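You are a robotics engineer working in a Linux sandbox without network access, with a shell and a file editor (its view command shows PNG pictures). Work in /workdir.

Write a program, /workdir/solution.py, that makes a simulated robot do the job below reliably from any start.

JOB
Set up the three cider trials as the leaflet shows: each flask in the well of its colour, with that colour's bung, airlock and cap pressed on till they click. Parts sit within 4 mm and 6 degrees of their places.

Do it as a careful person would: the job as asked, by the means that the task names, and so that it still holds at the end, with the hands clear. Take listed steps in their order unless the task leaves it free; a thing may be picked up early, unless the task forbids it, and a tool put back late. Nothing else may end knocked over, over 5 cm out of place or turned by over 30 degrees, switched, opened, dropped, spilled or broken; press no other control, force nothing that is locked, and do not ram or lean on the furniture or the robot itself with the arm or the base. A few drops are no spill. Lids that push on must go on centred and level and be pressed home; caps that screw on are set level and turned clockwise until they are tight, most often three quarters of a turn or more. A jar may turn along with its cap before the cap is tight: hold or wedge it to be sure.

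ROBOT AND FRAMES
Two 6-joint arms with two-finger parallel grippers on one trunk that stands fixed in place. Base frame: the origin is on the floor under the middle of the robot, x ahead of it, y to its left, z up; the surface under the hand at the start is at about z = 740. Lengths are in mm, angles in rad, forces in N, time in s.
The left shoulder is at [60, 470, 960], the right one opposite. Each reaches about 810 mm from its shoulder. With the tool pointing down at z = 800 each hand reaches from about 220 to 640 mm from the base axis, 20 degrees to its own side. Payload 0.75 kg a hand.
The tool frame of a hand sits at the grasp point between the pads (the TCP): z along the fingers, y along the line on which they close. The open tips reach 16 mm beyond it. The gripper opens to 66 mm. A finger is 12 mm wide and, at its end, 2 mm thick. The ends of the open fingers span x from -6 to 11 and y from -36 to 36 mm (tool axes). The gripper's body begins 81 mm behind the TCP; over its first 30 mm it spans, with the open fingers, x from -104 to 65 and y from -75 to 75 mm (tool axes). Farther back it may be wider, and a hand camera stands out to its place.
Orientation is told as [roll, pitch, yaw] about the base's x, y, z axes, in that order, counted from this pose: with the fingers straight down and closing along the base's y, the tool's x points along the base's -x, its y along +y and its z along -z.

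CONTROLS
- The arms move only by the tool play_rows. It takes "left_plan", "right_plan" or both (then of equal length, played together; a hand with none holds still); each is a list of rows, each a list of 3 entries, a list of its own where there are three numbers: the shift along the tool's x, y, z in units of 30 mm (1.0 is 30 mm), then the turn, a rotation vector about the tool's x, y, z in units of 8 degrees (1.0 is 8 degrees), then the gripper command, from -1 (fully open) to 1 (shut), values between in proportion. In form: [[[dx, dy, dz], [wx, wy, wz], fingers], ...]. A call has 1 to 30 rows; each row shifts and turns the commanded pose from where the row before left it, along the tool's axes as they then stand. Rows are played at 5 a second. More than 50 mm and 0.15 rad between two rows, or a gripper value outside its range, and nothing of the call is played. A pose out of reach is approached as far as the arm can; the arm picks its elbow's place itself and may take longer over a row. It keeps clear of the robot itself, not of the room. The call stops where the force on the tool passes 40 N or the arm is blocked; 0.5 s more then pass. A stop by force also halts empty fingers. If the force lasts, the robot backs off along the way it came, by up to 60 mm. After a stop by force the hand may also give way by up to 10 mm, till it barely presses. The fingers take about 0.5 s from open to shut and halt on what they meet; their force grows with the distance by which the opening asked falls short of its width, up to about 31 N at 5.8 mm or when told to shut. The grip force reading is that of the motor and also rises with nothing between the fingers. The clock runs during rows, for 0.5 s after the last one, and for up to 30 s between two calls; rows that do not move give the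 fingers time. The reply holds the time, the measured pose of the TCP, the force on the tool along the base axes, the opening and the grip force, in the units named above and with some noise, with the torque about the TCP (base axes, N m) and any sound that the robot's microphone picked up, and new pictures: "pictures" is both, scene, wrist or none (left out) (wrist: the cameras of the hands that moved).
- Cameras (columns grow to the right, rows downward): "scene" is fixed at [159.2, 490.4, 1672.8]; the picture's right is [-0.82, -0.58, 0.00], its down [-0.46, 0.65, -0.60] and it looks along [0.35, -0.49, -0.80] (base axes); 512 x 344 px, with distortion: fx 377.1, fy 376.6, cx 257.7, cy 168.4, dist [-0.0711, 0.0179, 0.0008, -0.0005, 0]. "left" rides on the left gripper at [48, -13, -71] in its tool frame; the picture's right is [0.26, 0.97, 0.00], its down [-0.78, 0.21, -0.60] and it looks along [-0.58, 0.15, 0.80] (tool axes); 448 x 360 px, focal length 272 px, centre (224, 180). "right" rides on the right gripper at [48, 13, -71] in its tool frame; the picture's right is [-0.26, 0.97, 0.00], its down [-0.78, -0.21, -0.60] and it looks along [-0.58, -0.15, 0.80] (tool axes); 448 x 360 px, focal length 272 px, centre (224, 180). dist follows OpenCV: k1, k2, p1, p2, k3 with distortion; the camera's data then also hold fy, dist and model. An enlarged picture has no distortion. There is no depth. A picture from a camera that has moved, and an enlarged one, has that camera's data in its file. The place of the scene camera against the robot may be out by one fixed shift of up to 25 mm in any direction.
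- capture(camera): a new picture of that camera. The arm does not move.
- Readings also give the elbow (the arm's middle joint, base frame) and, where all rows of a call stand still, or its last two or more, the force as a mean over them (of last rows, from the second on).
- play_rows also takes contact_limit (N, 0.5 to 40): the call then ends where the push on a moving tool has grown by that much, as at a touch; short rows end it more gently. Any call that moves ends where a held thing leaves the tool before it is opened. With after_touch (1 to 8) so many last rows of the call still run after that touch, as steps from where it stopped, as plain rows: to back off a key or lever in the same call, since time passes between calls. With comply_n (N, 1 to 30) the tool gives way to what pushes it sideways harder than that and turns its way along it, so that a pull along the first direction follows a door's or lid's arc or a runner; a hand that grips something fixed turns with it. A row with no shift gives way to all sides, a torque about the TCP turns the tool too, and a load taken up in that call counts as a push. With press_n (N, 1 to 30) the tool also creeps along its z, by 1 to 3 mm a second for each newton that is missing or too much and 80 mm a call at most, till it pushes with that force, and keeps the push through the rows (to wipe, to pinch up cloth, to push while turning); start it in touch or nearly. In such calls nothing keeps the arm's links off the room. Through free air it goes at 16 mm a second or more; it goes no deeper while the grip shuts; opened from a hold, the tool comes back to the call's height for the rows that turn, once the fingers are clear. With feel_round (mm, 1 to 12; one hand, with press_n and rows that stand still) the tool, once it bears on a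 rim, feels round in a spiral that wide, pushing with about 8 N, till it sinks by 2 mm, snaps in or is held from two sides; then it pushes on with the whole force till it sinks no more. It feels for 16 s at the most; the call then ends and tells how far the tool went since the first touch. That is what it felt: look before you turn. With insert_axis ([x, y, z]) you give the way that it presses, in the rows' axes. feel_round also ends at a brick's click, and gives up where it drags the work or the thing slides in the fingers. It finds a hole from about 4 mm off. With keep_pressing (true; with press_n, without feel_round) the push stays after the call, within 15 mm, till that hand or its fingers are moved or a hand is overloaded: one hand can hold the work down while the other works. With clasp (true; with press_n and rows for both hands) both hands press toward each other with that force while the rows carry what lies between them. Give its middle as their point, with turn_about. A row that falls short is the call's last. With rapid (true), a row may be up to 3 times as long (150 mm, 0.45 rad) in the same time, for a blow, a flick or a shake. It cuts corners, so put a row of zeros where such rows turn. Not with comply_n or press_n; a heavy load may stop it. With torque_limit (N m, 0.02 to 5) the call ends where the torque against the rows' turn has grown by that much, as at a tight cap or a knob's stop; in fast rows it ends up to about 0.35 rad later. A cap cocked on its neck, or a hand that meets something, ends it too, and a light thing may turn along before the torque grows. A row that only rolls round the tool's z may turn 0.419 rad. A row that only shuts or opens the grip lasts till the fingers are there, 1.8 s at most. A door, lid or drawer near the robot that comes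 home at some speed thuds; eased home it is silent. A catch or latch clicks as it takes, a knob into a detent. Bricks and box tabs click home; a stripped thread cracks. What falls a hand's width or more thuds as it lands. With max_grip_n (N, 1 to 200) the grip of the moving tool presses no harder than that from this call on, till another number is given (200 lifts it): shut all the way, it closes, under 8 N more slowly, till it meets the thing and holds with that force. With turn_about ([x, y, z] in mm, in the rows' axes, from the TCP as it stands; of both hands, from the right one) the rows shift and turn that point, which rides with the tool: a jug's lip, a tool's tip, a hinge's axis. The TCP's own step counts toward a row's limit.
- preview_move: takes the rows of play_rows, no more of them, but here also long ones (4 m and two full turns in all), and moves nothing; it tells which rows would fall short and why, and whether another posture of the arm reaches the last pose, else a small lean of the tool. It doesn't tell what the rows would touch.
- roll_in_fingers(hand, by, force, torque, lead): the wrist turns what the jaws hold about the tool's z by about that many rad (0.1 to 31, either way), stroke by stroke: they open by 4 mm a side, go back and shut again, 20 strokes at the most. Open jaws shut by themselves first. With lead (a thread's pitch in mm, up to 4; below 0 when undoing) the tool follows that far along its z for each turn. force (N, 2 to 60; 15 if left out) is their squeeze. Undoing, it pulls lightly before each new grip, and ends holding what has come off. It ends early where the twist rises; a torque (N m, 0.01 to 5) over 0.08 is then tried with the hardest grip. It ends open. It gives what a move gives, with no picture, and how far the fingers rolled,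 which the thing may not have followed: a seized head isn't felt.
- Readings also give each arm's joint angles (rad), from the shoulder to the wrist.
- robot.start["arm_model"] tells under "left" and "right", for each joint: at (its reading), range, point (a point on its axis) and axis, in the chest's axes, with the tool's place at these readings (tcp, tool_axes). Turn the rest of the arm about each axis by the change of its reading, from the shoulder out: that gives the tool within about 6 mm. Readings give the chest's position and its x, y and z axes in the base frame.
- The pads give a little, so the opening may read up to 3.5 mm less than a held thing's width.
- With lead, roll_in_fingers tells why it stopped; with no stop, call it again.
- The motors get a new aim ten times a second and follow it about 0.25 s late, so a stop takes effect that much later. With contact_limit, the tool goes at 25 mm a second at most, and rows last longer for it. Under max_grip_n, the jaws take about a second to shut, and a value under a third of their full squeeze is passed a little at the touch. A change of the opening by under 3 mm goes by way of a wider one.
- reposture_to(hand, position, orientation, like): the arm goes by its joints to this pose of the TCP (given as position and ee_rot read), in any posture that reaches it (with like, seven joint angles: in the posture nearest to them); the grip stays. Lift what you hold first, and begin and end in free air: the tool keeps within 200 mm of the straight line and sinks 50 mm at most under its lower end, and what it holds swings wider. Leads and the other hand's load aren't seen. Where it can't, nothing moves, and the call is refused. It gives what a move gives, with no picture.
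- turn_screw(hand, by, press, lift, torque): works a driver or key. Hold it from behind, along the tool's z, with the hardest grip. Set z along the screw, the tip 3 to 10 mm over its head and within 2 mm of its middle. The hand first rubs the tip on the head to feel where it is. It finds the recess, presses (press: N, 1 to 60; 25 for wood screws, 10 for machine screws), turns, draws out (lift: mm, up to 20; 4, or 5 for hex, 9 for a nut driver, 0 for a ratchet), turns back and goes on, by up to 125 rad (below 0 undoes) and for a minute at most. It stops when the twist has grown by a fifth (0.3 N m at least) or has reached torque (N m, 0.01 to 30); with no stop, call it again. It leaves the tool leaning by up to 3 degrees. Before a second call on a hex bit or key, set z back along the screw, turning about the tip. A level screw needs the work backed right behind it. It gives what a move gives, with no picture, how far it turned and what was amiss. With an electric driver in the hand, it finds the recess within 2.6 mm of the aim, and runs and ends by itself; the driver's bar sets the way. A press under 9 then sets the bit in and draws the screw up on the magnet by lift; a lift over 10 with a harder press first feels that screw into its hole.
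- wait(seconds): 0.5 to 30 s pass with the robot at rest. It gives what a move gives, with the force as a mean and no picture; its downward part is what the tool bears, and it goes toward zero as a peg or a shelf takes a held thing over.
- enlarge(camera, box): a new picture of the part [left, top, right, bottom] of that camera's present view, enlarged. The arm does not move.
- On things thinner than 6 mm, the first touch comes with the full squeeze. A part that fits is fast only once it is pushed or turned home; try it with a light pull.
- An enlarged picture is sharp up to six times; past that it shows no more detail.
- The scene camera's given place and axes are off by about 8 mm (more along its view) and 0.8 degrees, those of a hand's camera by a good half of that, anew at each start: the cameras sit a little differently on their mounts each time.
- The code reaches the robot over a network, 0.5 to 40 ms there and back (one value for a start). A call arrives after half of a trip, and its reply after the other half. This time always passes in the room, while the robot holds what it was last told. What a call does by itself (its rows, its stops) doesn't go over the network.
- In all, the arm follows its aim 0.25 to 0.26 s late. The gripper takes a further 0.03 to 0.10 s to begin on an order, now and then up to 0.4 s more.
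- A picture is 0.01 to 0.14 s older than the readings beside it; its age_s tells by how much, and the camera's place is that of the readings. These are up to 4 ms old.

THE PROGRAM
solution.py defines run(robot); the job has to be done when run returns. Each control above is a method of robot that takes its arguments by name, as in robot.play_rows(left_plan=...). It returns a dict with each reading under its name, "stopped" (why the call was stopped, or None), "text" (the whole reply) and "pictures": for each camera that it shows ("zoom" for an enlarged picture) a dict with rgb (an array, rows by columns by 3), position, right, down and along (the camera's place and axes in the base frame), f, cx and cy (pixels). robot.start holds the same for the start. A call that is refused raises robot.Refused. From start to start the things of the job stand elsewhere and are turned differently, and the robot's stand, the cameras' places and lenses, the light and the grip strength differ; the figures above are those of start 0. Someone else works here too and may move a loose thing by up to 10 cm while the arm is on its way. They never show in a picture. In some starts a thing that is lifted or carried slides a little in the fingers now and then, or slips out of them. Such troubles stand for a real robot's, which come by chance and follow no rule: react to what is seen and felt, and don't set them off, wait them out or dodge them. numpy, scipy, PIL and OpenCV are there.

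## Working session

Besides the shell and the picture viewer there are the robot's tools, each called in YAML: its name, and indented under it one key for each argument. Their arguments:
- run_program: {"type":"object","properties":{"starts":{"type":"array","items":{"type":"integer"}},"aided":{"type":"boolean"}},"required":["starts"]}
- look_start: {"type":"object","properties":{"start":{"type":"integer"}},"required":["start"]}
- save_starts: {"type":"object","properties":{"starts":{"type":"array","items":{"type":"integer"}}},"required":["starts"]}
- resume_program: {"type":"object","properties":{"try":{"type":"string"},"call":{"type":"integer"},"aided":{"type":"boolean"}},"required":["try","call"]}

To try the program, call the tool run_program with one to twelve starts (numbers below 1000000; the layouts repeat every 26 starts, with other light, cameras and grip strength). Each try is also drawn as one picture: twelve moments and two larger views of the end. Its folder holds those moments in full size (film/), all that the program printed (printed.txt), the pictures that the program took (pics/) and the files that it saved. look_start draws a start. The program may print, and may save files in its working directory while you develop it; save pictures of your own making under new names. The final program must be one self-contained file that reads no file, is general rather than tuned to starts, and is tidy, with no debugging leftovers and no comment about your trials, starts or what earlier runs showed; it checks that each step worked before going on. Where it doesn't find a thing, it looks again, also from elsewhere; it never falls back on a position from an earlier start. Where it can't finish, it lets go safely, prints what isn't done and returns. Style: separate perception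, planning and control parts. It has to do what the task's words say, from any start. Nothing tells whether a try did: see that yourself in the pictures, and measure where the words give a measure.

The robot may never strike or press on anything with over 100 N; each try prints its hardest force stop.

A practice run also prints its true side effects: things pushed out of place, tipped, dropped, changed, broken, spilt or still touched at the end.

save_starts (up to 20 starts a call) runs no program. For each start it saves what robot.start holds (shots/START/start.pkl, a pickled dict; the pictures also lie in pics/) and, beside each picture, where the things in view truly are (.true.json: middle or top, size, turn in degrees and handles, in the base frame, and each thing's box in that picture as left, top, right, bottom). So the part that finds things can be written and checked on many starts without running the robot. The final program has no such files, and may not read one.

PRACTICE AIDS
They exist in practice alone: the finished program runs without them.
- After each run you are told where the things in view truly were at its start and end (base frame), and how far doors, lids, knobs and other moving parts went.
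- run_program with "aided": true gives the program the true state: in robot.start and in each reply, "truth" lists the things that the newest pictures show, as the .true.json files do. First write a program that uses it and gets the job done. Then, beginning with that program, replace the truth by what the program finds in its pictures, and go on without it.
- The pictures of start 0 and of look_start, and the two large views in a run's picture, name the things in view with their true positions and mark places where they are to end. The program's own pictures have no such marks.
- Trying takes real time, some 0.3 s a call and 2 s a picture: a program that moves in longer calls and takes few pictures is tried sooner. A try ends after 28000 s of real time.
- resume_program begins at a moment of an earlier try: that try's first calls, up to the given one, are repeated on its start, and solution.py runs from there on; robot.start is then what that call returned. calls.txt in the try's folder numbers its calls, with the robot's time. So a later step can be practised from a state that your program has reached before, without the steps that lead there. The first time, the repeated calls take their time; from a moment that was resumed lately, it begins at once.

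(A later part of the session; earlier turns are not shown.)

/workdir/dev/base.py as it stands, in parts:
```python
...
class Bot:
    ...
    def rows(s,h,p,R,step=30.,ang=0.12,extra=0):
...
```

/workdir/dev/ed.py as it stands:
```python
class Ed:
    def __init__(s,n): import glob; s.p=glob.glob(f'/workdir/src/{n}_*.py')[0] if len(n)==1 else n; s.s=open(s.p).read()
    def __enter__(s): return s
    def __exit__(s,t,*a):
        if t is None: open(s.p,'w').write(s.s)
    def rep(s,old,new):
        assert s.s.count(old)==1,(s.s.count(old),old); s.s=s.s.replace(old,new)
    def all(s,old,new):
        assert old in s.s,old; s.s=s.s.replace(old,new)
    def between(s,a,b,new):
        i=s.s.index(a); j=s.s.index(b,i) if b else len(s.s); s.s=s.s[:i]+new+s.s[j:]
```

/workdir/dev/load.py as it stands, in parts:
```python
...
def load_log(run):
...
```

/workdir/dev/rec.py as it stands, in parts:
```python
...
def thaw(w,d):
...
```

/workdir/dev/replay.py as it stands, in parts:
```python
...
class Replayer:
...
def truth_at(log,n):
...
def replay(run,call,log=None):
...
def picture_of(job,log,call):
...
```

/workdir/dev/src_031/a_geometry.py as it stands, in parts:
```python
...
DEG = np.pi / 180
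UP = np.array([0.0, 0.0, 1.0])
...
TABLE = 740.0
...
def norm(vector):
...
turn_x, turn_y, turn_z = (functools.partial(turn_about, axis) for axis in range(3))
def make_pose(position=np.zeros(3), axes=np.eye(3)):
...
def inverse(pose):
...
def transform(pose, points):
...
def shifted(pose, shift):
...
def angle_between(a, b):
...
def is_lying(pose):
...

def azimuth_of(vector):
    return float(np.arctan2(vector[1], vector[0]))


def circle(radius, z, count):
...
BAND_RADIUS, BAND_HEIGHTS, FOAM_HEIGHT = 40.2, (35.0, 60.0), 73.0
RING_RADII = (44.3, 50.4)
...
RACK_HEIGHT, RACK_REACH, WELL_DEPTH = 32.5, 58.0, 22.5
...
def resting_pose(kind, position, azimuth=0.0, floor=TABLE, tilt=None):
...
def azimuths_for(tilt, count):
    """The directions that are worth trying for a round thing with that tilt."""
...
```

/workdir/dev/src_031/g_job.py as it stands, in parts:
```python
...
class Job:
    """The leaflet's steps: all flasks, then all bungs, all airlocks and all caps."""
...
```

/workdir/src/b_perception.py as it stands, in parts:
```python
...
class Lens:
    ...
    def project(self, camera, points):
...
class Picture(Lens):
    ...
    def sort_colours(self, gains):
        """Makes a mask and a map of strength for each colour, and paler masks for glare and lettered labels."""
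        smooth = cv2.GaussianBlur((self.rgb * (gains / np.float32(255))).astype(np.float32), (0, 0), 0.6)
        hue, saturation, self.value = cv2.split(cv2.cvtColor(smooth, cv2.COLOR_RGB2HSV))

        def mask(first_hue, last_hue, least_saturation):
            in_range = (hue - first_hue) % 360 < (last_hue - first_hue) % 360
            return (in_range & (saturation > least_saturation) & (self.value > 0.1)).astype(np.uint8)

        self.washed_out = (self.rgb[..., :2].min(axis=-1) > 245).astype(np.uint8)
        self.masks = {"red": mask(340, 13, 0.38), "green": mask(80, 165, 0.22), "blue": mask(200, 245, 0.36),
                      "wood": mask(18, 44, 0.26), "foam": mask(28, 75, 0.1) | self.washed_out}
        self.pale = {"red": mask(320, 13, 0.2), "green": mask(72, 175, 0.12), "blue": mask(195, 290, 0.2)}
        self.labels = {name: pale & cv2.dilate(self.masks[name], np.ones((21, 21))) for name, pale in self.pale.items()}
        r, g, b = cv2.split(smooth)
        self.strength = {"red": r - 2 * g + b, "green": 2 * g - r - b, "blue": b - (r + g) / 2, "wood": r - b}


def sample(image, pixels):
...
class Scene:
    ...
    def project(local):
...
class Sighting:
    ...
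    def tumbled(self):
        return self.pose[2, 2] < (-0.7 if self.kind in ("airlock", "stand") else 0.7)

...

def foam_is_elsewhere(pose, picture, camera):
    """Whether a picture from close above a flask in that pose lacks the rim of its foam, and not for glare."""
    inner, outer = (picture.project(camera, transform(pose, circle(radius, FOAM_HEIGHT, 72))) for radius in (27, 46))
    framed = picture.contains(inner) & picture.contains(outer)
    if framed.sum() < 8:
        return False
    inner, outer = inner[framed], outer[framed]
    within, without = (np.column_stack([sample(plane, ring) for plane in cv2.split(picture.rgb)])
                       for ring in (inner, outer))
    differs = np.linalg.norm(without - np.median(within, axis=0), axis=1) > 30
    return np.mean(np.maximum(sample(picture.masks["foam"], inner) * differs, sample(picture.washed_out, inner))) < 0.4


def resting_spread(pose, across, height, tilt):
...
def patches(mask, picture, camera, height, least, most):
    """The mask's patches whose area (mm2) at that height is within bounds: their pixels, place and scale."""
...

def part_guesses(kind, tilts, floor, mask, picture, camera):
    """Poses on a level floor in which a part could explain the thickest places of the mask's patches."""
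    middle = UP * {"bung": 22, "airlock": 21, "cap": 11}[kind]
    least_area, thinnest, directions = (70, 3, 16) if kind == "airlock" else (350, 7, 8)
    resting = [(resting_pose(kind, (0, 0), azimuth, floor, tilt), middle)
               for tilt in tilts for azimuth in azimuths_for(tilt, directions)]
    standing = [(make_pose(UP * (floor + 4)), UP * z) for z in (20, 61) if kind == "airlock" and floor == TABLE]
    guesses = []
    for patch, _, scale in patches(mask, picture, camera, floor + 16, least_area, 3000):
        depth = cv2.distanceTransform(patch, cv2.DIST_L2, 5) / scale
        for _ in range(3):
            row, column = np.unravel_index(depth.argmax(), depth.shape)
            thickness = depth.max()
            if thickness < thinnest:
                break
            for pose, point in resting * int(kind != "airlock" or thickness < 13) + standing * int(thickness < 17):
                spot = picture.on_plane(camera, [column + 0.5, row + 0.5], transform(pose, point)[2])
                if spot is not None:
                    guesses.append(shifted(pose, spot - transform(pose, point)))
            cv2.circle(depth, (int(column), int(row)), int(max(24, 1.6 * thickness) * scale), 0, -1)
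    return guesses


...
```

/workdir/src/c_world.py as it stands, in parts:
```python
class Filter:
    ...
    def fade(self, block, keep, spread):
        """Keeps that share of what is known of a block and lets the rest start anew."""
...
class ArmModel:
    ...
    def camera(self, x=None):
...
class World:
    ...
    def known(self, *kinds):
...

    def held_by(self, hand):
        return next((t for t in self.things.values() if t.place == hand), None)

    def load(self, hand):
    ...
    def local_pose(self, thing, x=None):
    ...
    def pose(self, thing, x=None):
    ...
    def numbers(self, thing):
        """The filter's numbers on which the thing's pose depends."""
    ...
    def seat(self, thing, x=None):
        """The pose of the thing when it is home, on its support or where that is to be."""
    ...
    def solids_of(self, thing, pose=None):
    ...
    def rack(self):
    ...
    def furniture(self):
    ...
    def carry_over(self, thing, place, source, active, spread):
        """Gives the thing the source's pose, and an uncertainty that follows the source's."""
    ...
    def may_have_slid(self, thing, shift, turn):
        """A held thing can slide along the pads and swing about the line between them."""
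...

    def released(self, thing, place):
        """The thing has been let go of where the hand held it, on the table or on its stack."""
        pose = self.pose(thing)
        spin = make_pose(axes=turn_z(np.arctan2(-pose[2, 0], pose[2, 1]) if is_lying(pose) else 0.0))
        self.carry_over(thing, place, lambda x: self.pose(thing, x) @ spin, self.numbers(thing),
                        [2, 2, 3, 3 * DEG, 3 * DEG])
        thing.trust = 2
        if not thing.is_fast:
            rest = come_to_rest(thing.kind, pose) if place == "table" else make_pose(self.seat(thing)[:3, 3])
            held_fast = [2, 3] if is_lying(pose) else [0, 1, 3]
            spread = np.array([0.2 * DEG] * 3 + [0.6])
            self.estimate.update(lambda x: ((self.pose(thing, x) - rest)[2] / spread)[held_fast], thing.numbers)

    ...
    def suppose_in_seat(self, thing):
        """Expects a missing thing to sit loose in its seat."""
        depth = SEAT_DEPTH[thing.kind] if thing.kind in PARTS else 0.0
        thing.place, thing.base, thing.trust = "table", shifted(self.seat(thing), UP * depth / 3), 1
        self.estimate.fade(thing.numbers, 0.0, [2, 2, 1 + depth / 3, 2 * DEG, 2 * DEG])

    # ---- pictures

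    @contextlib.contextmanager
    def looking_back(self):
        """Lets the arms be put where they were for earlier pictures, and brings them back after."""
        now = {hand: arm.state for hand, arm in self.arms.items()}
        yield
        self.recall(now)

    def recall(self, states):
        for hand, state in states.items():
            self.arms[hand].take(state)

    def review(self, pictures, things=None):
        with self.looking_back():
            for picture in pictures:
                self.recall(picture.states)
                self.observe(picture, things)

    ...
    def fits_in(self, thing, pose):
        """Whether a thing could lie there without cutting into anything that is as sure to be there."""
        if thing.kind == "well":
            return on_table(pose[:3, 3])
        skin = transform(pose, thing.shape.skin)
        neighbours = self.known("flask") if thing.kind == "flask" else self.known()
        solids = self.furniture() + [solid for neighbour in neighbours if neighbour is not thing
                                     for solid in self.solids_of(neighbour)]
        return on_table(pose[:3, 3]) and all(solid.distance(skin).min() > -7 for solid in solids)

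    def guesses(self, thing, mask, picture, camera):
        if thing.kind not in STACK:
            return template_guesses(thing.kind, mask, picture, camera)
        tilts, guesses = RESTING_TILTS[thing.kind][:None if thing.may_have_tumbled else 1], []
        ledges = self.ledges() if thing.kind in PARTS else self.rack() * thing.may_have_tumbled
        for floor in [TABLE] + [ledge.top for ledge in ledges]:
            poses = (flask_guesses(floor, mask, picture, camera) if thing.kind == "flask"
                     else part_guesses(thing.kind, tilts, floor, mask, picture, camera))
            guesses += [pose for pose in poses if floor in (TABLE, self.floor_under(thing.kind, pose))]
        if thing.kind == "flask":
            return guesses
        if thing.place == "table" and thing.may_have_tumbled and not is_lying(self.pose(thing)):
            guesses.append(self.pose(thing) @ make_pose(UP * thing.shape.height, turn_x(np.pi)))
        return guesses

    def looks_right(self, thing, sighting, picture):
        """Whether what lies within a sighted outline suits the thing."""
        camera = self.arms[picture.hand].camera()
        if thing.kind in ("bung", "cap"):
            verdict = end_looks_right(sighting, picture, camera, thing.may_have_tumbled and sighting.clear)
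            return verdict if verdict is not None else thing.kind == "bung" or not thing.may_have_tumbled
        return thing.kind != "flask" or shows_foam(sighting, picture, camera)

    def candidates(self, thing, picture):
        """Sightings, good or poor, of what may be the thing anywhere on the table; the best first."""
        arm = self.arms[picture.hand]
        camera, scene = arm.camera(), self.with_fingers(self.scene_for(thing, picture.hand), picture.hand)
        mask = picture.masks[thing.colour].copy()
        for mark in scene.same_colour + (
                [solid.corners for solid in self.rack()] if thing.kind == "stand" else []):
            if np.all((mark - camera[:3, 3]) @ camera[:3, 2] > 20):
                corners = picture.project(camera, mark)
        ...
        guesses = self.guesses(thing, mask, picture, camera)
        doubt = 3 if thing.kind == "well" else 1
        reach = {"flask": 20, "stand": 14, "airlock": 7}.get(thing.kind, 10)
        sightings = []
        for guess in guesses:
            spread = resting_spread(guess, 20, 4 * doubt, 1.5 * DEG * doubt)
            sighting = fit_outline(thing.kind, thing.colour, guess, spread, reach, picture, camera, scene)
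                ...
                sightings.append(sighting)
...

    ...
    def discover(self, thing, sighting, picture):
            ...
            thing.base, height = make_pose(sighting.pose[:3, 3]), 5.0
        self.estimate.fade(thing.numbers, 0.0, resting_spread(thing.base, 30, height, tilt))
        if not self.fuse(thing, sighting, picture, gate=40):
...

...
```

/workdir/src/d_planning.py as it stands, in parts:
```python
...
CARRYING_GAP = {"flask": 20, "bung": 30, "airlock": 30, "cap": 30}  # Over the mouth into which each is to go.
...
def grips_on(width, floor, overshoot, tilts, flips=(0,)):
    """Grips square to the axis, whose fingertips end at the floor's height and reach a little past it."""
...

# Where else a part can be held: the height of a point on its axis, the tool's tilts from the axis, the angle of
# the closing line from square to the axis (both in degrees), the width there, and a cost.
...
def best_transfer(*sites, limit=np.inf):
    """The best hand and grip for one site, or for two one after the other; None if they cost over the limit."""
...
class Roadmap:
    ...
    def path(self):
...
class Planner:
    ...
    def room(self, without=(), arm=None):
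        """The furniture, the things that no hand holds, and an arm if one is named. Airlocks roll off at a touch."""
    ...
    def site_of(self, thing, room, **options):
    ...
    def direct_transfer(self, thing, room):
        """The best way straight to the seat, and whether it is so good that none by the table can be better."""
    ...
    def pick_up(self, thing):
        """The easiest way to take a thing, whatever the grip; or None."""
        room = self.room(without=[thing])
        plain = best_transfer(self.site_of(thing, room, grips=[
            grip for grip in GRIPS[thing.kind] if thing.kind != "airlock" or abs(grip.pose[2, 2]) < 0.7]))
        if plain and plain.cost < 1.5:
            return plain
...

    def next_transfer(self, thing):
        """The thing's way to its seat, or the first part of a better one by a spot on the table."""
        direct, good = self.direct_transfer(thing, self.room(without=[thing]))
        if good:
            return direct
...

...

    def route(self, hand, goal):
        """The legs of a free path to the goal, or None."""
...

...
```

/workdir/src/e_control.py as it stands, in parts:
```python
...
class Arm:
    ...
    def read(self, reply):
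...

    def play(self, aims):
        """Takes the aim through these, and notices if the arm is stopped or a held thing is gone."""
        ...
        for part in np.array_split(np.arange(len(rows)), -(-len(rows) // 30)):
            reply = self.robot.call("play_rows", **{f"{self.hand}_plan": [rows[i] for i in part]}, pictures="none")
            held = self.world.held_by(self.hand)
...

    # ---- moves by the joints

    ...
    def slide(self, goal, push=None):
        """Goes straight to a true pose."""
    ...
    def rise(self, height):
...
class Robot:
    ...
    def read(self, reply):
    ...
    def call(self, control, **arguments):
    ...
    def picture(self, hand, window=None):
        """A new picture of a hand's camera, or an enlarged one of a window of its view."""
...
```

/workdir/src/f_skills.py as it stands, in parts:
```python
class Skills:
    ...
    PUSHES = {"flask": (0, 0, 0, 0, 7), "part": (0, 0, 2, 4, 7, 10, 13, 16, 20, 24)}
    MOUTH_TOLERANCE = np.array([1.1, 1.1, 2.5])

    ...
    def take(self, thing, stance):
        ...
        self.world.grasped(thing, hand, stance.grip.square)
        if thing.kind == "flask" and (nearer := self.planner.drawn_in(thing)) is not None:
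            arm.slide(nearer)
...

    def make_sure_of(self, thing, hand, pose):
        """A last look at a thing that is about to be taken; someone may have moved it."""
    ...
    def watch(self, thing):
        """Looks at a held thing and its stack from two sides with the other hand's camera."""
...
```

View /workdir/dev/m.png

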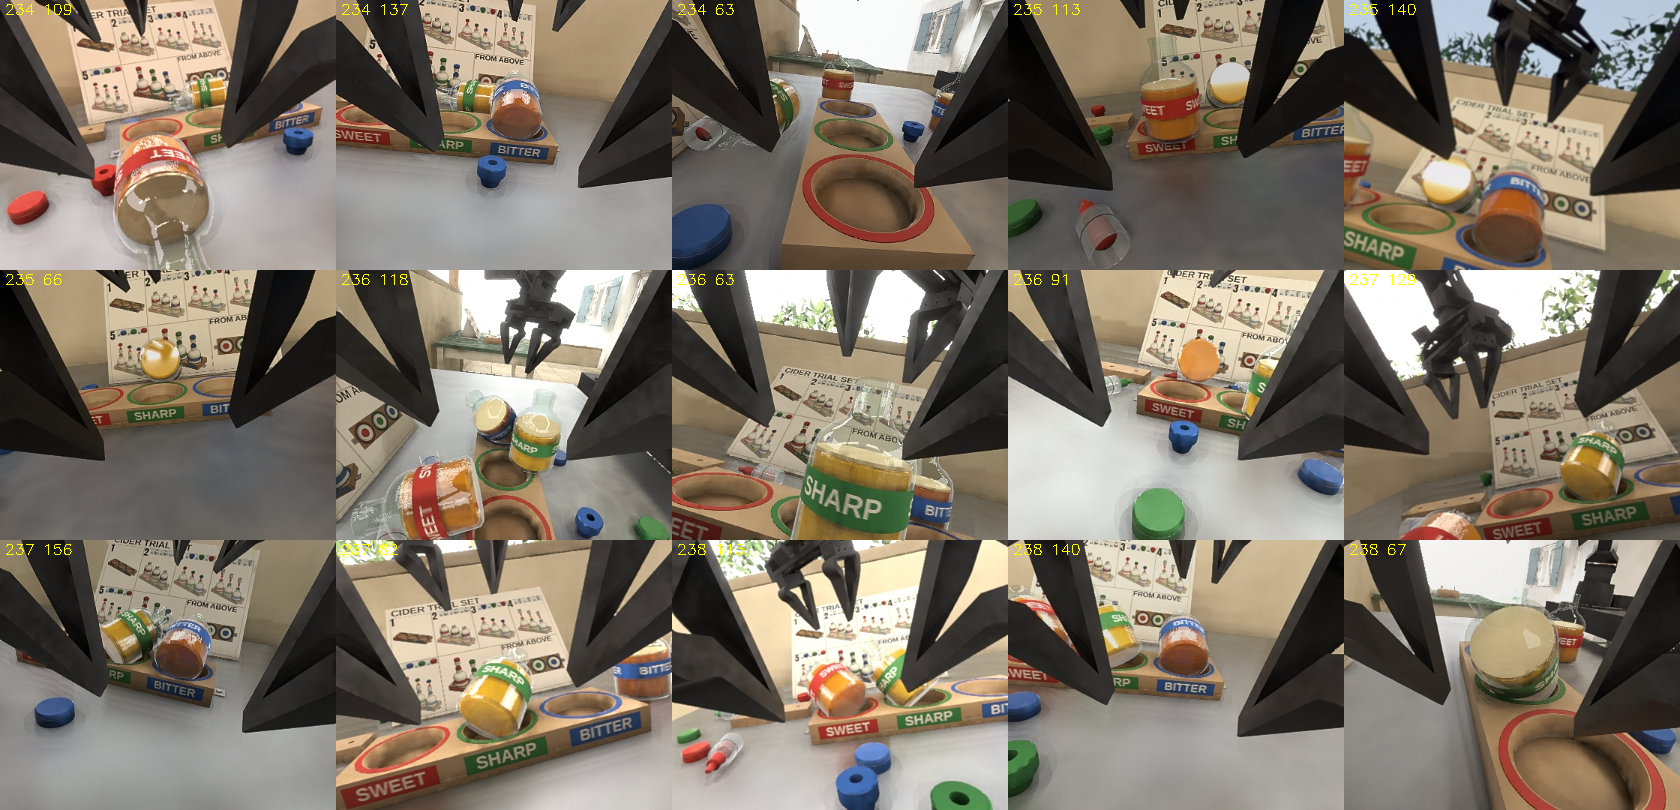

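```bash
cd /workdir && rm -rf dev/src_034a && cp -r src dev/src_034a && python - <<'E'
exec(open('/workdir/dev/ed.py').read())
with Ed('a') as e:
    e.rep('''def azimuth_of(vector):''','''def has_fallen(kind, pose):
    return kind == "flask" and pose[2, 2] < 0.9


def azimuth_of(vector):''')
with Ed('b') as e:
    e.rep('''        hue, saturation, self.value = cv2''','''        hue, saturation, self.value = cv2''')
    e.rep('''"foam": mask(28, 75, 0.1) | self.washed_out}''','''"cider": mask(10, 65, 0.5),
                      "foam": mask(28, 75, 0.1) | self.washed_out}''')
    e.rep('''        return self.pose[2, 2] < (-0.7 if self.kind in ("airlock", "stand") else 0.7)''',
          '''        return self.pose[2, 2] < {"airlock": -0.7, "stand": -0.7, "flask": 0.9}.get(self.kind, 0.7)''')
    e.rep('''def foam_is_elsewhere(''','''def shows_cider(sighting, picture, camera):
    """Whether there is cider on that side of a sighted flask's label where its foot would be, and more so there."""
    def share(*heights):
        facing = turn_z(azimuth_of(transform(inverse(sighting.pose), camera[:3, 3])))
        wall = np.vstack([circle(BAND_RADIUS, z, 24)[np.r_[-3:4]] for z in heights]) @ facing.T
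        return sample(picture.masks["cider"], picture.project(camera, transform(sighting.pose, wall))).mean()

    return share(12, 18, 24) > 0.25 + share(83, 89, 95)


def foam_is_elsewhere(''')
    e.rep('''def part_guesses(''','''def fallen_flask_guesses(seat, mask, picture, camera):
    """Poses in which a flask that lies on the table, or leans in its well, could explain a patch of the mask."""
    mask = cv2.morphologyEx(mask, cv2.MORPH_CLOSE, np.ones((5, 5), np.uint8))
    guesses, middle = [], UP * np.mean(BAND_HEIGHTS)
    for _, spot, _ in patches(mask, picture, camera, TABLE + BAND_RADIUS, 500, 6000):
        for azimuth in azimuths_for(90, 12):
            lying = resting_pose("flask", (0, 0), azimuth, tilt=90)
            guesses.append(shifted(lying, spot - transform(lying, middle)))
            for tilt in (48, 65) if norm(spot - seat[:3, 3]) < 160 else ():
                off_centre = RING_RADII[0] - WELL_DEPTH * np.tan(tilt * DEG) - BAND_RADIUS * np.cos(tilt * DEG)
                foot = seat[:3, 3] + off_centre * turn_z(azimuth)[:, 0]
                guesses.append(resting_pose("flask", foot, azimuth, seat[2, 3], tilt))
    return guesses


def part_guesses(''')
with Ed('c') as e:
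    e.rep('''        if thing.kind == "flask":
            return guesses
        if thing.place == "table" and thing.may_have_tumbled and not is_lying(self.pose(thing)):''','''        if thing.kind == "flask" and thing.may_have_tumbled:
            guesses += fallen_flask_guesses(self.seat(thing), mask, picture, camera)
        elif thing.place == "table" and thing.may_have_tumbled and not is_lying(self.pose(thing)):''')
    e.rep('''        solids = self.furniture() + [solid for neighbour in neighbours if neighbour is not thing
                                     for solid in self.solids_of(neighbour)]
''','''        in_well = has_fallen(thing.kind, pose) and norm(pose[:2, 3] - self.seat(thing)[:2, 3]) < 35
        solids = self.furniture() * (not in_well) + [solid for neighbour in neighbours if neighbour is not thing
                                                     for solid in self.solids_of(neighbour)]
''')
    e.rep('''        return thing.kind != "flask" or shows_foam''','''        if has_fallen(thing.kind, sighting.pose):
            return shows_cider(sighting, picture, camera)
        return thing.kind != "flask" or shows_foam''')
    e.rep('''        doubt = 3 if thing.kind == "well" else 1
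''','')
    e.rep('''            spread = resting_spread(guess, 20, 4 * doubt''','''            doubt = 3 if thing.kind == "well" or has_fallen(thing.kind, guess) else 1
            spread = resting_spread(guess, 20, 4 * doubt''')
    e.rep('''        self.estimate.fade(thing.numbers, 0.0, resting_spread(thing.base, 30, height, tilt))''','''        if has_fallen(thing.kind, sighting.pose):
            thing.base, height, tilt = sighting.pose, 5.0, 5 * DEG
        self.estimate.fade(thing.numbers, 0.0, resting_spread(thing.base, 30, height, tilt))''')
    e.rep('''    def released(self, thing, place):''','''    def left_hanging(self, thing):
        """A held thing has swung about the line between the pads till it hangs."""
        up, axis = self.arms[thing.place].tool()[2, :3], self.local_pose(thing)[:3, 2]
        swing = make_pose(axes=turn_y(np.arctan2(up[0], up[2]) - np.arctan2(axis[0], axis[2])))
        self.carry_over(thing, thing.place, lambda x: swing @ self.local_pose(thing, x), thing.numbers, np.zeros(5))
        self.may_have_slid(thing, 4, 10 * DEG)

    def released(self, thing, place):''')
with Ed('d') as e:
    e.rep('''# Where else a part can be held''','''FALLEN_FLASK_GRIPS = grips_on(36, 107, 12, range(30, 101, 10), flips=(0, 1))

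# Where else a part can be held''')
    e.rep('''}

FALLEN''','''}
FALLEN''')
    e.rep('''        room = self.room(without=[thing])
        plain =''','''        room = self.room(without=[thing])
        if self.world.lies_fallen(thing):
            return best_transfer(self.site_of(thing, room, grips=FALLEN_FLASK_GRIPS))
        plain =''')
    e.rep('''        direct, good = self.direct_transfer(thing, self.room(without=[thing]))
''','''        if self.world.lies_fallen(thing):
            return self.pick_up(thing)
        direct, good = self.direct_transfer(thing, self.room(without=[thing]))
''')
    e.rep('''    def route(self, hand, goal):''','''    def drawn_upright(self, flask):
        """Where a hand must take a fallen flask's neck for it to hang over its foot, clear of the rack."""
        tool, foot = self.world.arms[flask.place].tool(), self.world.pose(flask)[:3, 3]
        height = TABLE + RACK_HEIGHT + CARRYING_GAP["flask"] + norm(tool[:3, 3] - foot)
        return make_pose([*foot[:2], height], tool[:3, :3])

    def route(self, hand, goal):''')
with Ed('c') as e:
    e.rep('''    def held_by(self, hand):''','''    def lies_fallen(self, thing):
        return has_fallen(thing.kind, self.pose(thing))

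    def held_by(self, hand):''')
with Ed('e') as e:
    e.rep("def play(self, aims):","def play(self, aims, **options):")
    e.rep('''            reply = self.robot.call("play_rows", **{f"{self.hand}_plan": [rows[i] for i in part]}, pictures="none")''',
          '''            plan = {f"{self.hand}_plan": [rows[i] for i in part]}
            reply = self.robot.call("play_rows", **plan, **options, pictures="none")''')
    e.rep('''    # ---- moves by the joints''','''    @contextlib.contextmanager
    def gripping_lightly(self, force):
        try:
            self.play([], max_grip_n=force)
            yield
        finally:
            self.play([], max_grip_n=200)

    # ---- moves by the joints''')
with Ed('f') as e:
    e.rep('''        if thing.kind == "flask" and (nearer''','''        if self.world.lies_fallen(thing):
            return self.draw_upright(thing)
        if thing.kind == "flask" and (nearer''')
    e.rep('''    def make_sure_of(self''','''    def draw_upright(self, flask):
        """Lifts a fallen flask in so light a grip that it swings upright between the pads."""
        arm = self.arms[flask.place]
        goal = self.planner.drawn_upright(flask)
        with arm.gripping_lightly(SWINGING_GRIP):
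            arm.rise(20)
            arm.slide(goal)
        self.world.left_hanging(flask)
        self.watch(flask)

    def make_sure_of(self''')
    e.rep('''        if thing.kind == "flask":
            moved =''','''        if thing.kind == "flask" and not self.world.lies_fallen(thing):
            moved =''')
    e.rep('''    MOUTH_TOLERANCE =''','''    SWINGING_GRIP = 9.0
    MOUTH_TOLERANCE =''')
    e.rep("lightly(SWING","lightly(self.SWING")
E
cat > dev/ff.py <<'E'
# fallen flask perception on the watcher's pictures after the drops
import sys,time
exec(open('/workdir/dev/replay.py').read())
np.set_printoptions(suppress=True,precision=2,linewidth=200)
N={'red':'sweet','green':'sharp','blue':'bitter'}
for run in sorted(os.path.basename(p) for p in glob.glob('/workdir/runs/03[23]_*')):
    log=load_log(run)
    for p in sorted(glob.glob(f'/workdir/runs/{run}/cp_*dropped*')):
        c=int(p.split('cp_')[1].split('_')[0]); col=p.split('_')[-1][:-4]
        job=Job(Replayer(log,0,1)); w=thaw(job.world,pickle.load(open(p,'rb'))['world']); t=w.things['flask',col]
        for o in w.known('flask'):
            if o.trust>2 and o.place=='table' and np.abs(w.estimate.cov[o.numbers[0],o.numbers[0]])<0.01: o.place=None
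        pic=picture_of(job,log,c-1); pic.sort_colours(w.arms[pic.hand].gains); tt=truth_at(log,c)[N[col]+' cider flask']
        t0=time.time(); cs=w.candidates(t,pic)
        print(run,c,col,'true tilt',tt['tilt'],f'{time.time()-t0:.1f}s',len(cs),' | '.join(f'tilt {angle_between(s.pose[:3,2],UP)/DEG:.0f} err {norm(transform(s.pose,UP*65)-tt["centre"]):.0f} m {s.match:.2f} in {s.in_sight:.2f} sc {s.scale:.1f} {"Y" if s.convincing else "n"}' for s in cs[:2]))
E
python dev/ff.py
```

```text
032_start233 65 green true tilt 92 0.8s 1 tilt 90 err 4 m 0.95 in 0.32 sc 2.0 n
032_start234 110 red true tilt 92 0.7s 1 tilt 1 err 96 m 0.18 in 1.00 sc 1.1 n
032_start234 138 blue true tilt 66 0.7s 2 tilt 71 err 72 m 0.37 in 1.00 sc 0.8 n | tilt 53 err 38 m 0.21 in 1.00 sc 0.8 n
032_start234 64 green true tilt 92 0.4s 1 tilt 1 err 113 m 0.21 in 1.00 sc 1.3 n
032_start235 114 red true tilt 0 0.9s 8 tilt 1 err 8 m 0.89 in 1.00 sc 1.0 Y | tilt 1 err 8 m 0.89 in 1.00 sc 1.0 Y
032_start235 141 blue true tilt 56 0.0s 0 
032_start235 67 green true tilt 119 0.3s 0 
032_start236 119 blue true tilt 45 0.1s 1 tilt 0 err 16 m 0.18 in 1.00 sc 0.6 n
032_start236 64 green true tilt 0 0.4s 7 tilt 1 err 5 m 0.94 in 1.00 sc 1.8 Y | tilt 1 err 5 m 0.94 in 1.00 sc 1.8 Y
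032_start236 92 red true tilt 106 0.4s 1 tilt 65 err 119 m 0.12 in 0.97 sc 0.8 n
032_start237 130 red true tilt 92 0.6s 2 tilt 91 err 113 m 0.57 in 0.34 sc 1.3 n | tilt 1 err 106 m 0.20 in 0.65 sc 1.3 n
032_start237 157 blue true tilt 68 0.5s 3 tilt 53 err 42 m 0.19 in 1.00 sc 0.9 n | tilt 53 err 54 m 0.19 in 1.00 sc 0.8 n
032_start237 83 green true tilt 63 0.7s 13 tilt 65 err 4 m 0.81 in 1.00 sc 1.0 n | tilt 65 err 4 m 0.81 in 1.00 sc 1.0 n
032_start238 116 red true tilt 92 1.2s 5 tilt 1 err 104 m 0.32 in 0.90 sc 0.6 n | tilt 1 err 104 m 0.29 in 0.90 sc 0.6 n
032_start238 143 blue true tilt 0 0.8s 8 tilt 0 err 5 m 0.95 in 1.00 sc 1.0 Y | tilt 1 err 5 m 0.95 in 1.00 sc 1.0 Y
032_start238 69 green true tilt 0 0.6s 6 tilt 1 err 6 m 0.97 in 1.00 sc 1.3 Y | tilt 1 err 6 m 0.97 in 1.00 sc 1.2 Y
033_start234 111 red true tilt 0 1.3s 6 tilt 56 err 80 m 0.21 in 1.00 sc 0.9 n | tilt 56 err 80 m 0.21 in 1.00 sc 0.9 n
033_start234 139 blue true tilt 0 1.4s 9 tilt 1 err 3 m 0.97 in 1.00 sc 0.9 Y | tilt 1 err 3 m 0.97 in 1.00 sc 0.9 Y
033_start234 65 green true tilt 92 0.4s 3 tilt 2 err 630 m 0.66 in 1.00 sc 0.3 Y | tilt 1 err 620 m 0.56 in 1.00 sc 0.3 n
033_start235 111 red true tilt 66 0.9s 13 tilt 64 err 17 m 0.83 in 0.94 sc 0.8 n | tilt 64 err 26 m 0.82 in 0.90 sc 0.8 n
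033_start235 140 blue true tilt 70 0.1s 0 
033_start235 65 green true tilt 0 1.5s 11 tilt 104 err 95 m 0.32 in 0.95 sc 1.1 n | tilt 59 err 52 m 0.19 in 1.00 sc 0.9 n
033_start236 120 blue true tilt 64 0.4s 5 tilt 2 err 248 m 0.27 in 1.00 sc 0.4 n | tilt 2 err 237 m 0.23 in 1.00 sc 0.4 n
033_start236 64 green true tilt 66 0.1s 0 
033_start236 93 red true tilt 0 0.6s 4 tilt 4 err 88 m 0.40 in 1.00 sc 1.6 n | tilt 45 err 44 m 0.18 in 1.00 sc 1.2 n
033_start238 114 red true tilt 61 1.2s 11 tilt 64 err 4 m 0.86 in 0.95 sc 0.8 n | tilt 64 err 4 m 0.85 in 0.95 sc 0.8 n
033_start238 141 blue true tilt 68 0.8s 2 tilt 71 err 65 m 0.44 in 1.00 sc 0.8 n | tilt 53 err 41 m 0.19 in 1.00 sc 0.8 n
033_start238 68 green true tilt 44 0.6s 0 
```

```bash
cd /workdir; ls; ls dev; wc -l src/*.py; diff -r dev/src_034a src | head -400
```

```text
dev
pics
runs
shots
solution.py
src
start0
a.png
arg.txt
ba0.py
base.py
build.py
c1.txt
c2.txt
cache.pkl
cache.py
chk.py
cl.py
colstat.py
cover.py
crops.py
drop.py
e1.py
e2.py
e3.py
early.py
ed.py
ex.sh
far1.py
far2.py
far3.py
far4.py
fdrop.py
ff.py
fitfinger.py
fitflask.py
fitshape.py
fitshape2.py
fl.py
fl2.py
fl3.py
fo1.py
fr.py
fr2.py
fric.py
fric2.py
fric3.py
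fric4.py
full.py
g.png
grip.py
hl.py
hl2.py
hl3.py
hl_027.pkl
hl_029.pkl
hl_030.pkl
jumps.py
kin0.py
lagan.py
lay.py
layouts.pkl
lf.pkl
lf1.py
lf2.py
lf3.py
load.py
lr.py
lr2.py
m.png
m0.png
m1.png
m2.png
mklay.py
mklay2.py
mont.py
montage.py
mv.py
nc.py
nud.py
o1.txt
o2.txt
old.py
p1.py
p2.py
p3.py
p4.py
p5.py
p6.py
pb.py
pic.py
poses5.pkl
prof.out
q4.py
q5.py
q6.py
q7.py
q8.py
q9.py
quant.py
quant2.py
quant3.py
ramp.png
rec.py
replay.py
res.py
res2.py
rk.py
s1.py
s2.py
s3.py
seat.py
sim0.py
sim1.py
src_022
src_023
src_024
src_027
src_028
src_029
src_030
src_031
src_034a
src_bak1
src_bak2
src_bak3
srch.py
sst.py
st0.pkl
surv.py
sv_007_start0.png
sv_007_start12.png
sv_007_start13.png
sv_007_start16.png
sv_007_start17.png
sv_007_start2.png
sv_007_start20.png
sv_007_start23.png
sv_007_start3.png
sv_007_start5.png
sv_007_start8.png
sv_007_start9.png
t1.py
t2.py
t3.py
t4.py
t5.py
t6.py
t7.py
t73.py
t8.py
t81.py
t9.py
tau.py
tau2.py
top.py
tum1.py
vis0.py
w_007_start0.pkl
w_007_start12.pkl
w_007_start13.pkl
w_007_start16.pkl
w_007_start17.pkl
w_007_start2.pkl
w_007_start20.pkl
w_007_start23.pkl
w_007_start3.pkl
w_007_start5.pkl
w_007_start8.pkl
w_007_start9.pkl
why.py
why2.py
   380 src/a_geometry.py
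   492 src/b_perception.py
   569 src/c_world.py
   661 src/d_planning.py
   267 src/e_control.py
   313 src/f_skills.py
   108 src/g_job.py
  2790 total
diff -r dev/src_034a/a_geometry.py src/a_geometry.py
118a119,122
> def has_fallen(kind, pose):
>     return kind == "flask" and pose[2, 2] < 0.9
> 
> 
diff -r dev/src_034a/b_perception.py src/b_perception.py
48c48,49
<                       "wood": mask(18, 44, 0.26), "foam": mask(28, 75, 0.1) | self.washed_out}
---
>                       "wood": mask(18, 44, 0.26), "cider": mask(10, 65, 0.5),
>                       "foam": mask(28, 75, 0.1) | self.washed_out}
231c232
<         return self.pose[2, 2] < (-0.7 if self.kind in ("airlock", "stand") else 0.7)
---
>         return self.pose[2, 2] < {"airlock": -0.7, "stand": -0.7, "flask": 0.9}.get(self.kind, 0.7)
321a323,332
> def shows_cider(sighting, picture, camera):
>     """Whether there is cider on that side of a sighted flask's label where its foot would be, and more so there."""
>     def share(*heights):
>         facing = turn_z(azimuth_of(transform(inverse(sighting.pose), camera[:3, 3])))
>         wall = np.vstack([circle(BAND_RADIUS, z, 24)[np.r_[-3:4]] for z in heights]) @ facing.T
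>         return sample(picture.masks["cider"], picture.project(camera, transform(sighting.pose, wall))).mean()
> 
>     return share(12, 18, 24) > 0.25 + share(83, 89, 95)
> 
> 
383a395,409
> 
> 
> def fallen_flask_guesses(seat, mask, picture, camera):
>     """Poses in which a flask that lies on the table, or leans in its well, could explain a patch of the mask."""
>     mask = cv2.morphologyEx(mask, cv2.MORPH_CLOSE, np.ones((5, 5), np.uint8))
>     guesses, middle = [], UP * np.mean(BAND_HEIGHTS)
>     for _, spot, _ in patches(mask, picture, camera, TABLE + BAND_RADIUS, 500, 6000):
>         for azimuth in azimuths_for(90, 12):
>             lying = resting_pose("flask", (0, 0), azimuth, tilt=90)
>             guesses.append(shifted(lying, spot - transform(lying, middle)))
>             for tilt in (48, 65) if norm(spot - seat[:3, 3]) < 160 else ():
>                 off_centre = RING_RADII[0] - WELL_DEPTH * np.tan(tilt * DEG) - BAND_RADIUS * np.cos(tilt * DEG)
>                 foot = seat[:3, 3] + off_centre * turn_z(azimuth)[:, 0]
>                 guesses.append(resting_pose("flask", foot, azimuth, seat[2, 3], tilt))
>     return guesses
diff -r dev/src_034a/c_world.py src/c_world.py
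171a172,174
>     def lies_fallen(self, thing):
>         return has_fallen(thing.kind, self.pose(thing))
> 
302a306,312
>     def left_hanging(self, thing):
>         """A held thing has swung about the line between the pads till it hangs."""
>         up, axis = self.arms[thing.place].tool()[2, :3], self.local_pose(thing)[:3, 2]
>         swing = make_pose(axes=turn_y(np.arctan2(up[0], up[2]) - np.arctan2(axis[0], axis[2])))
>         self.carry_over(thing, thing.place, lambda x: swing @ self.local_pose(thing, x), thing.numbers, np.zeros(5))
>         self.may_have_slid(thing, 4, 10 * DEG)
> 
440,441c450,452
<         solids = self.furniture() + [solid for neighbour in neighbours if neighbour is not thing
<                                      for solid in self.solids_of(neighbour)]
---
>         in_well = has_fallen(thing.kind, pose) and norm(pose[:2, 3] - self.seat(thing)[:2, 3]) < 35
>         solids = self.furniture() * (not in_well) + [solid for neighbour in neighbours if neighbour is not thing
>                                                      for solid in self.solids_of(neighbour)]
453,455c464,466
<         if thing.kind == "flask":
<             return guesses
<         if thing.place == "table" and thing.may_have_tumbled and not is_lying(self.pose(thing)):
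---
>         if thing.kind == "flask" and thing.may_have_tumbled:
>             guesses += fallen_flask_guesses(self.seat(thing), mask, picture, camera)
>         elif thing.place == "table" and thing.may_have_tumbled and not is_lying(self.pose(thing)):
464a476,477
>         if has_fallen(thing.kind, sighting.pose):
>             return shows_cider(sighting, picture, camera)
478d490
<         doubt = 3 if thing.kind == "well" else 1
481a494
>             doubt = 3 if thing.kind == "well" or has_fallen(thing.kind, guess) else 1
510a524,525
>         if has_fallen(thing.kind, sighting.pose):
>             thing.base, height, tilt = sighting.pose, 5.0, 5 * DEG
diff -r dev/src_034a/d_planning.py src/d_planning.py
73a74
> FALLEN_FLASK_GRIPS = grips_on(36, 107, 12, range(30, 101, 10), flips=(0, 1))
381a383,384
>         if self.world.lies_fallen(thing):
>             return best_transfer(self.site_of(thing, room, grips=FALLEN_FLASK_GRIPS))
390a394,395
>         if self.world.lies_fallen(thing):
>             return self.pick_up(thing)
465a471,476
> 
>     def drawn_upright(self, flask):
>         """Where a hand must take a fallen flask's neck for it to hang over its foot, clear of the rack."""
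>         tool, foot = self.world.arms[flask.place].tool(), self.world.pose(flask)[:3, 3]
>         height = TABLE + RACK_HEIGHT + CARRYING_GAP["flask"] + norm(tool[:3, 3] - foot)
>         return make_pose([*foot[:2], height], tool[:3, :3])
diff -r dev/src_034a/e_control.py src/e_control.py
77c77
<     def play(self, aims):
---
>     def play(self, aims, **options):
82c82,83
<             reply = self.robot.call("play_rows", **{f"{self.hand}_plan": [rows[i] for i in part]}, pictures="none")
---
>             plan = {f"{self.hand}_plan": [rows[i] for i in part]}
>             reply = self.robot.call("play_rows", **plan, **options, pictures="none")
95a97,104
> 
>     @contextlib.contextmanager
>     def gripping_lightly(self, force):
>         try:
>             self.play([], max_grip_n=force)
>             yield
>         finally:
>             self.play([], max_grip_n=200)
diff -r dev/src_034a/f_skills.py src/f_skills.py
4a5
>     SWINGING_GRIP = 9.0
168a170,171
>         if self.world.lies_fallen(thing):
>             return self.draw_upright(thing)
172a176,185
>     def draw_upright(self, flask):
>         """Lifts a fallen flask in so light a grip that it swings upright between the pads."""
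>         arm = self.arms[flask.place]
>         goal = self.planner.drawn_upright(flask)
>         with arm.gripping_lightly(self.SWINGING_GRIP):
>             arm.rise(20)
>             arm.slide(goal)
>         self.world.left_hanging(flask)
>         self.watch(flask)
> 
175c188
<         if thing.kind == "flask":
---
>         if thing.kind == "flask" and not self.world.lies_fallen(thing):
```

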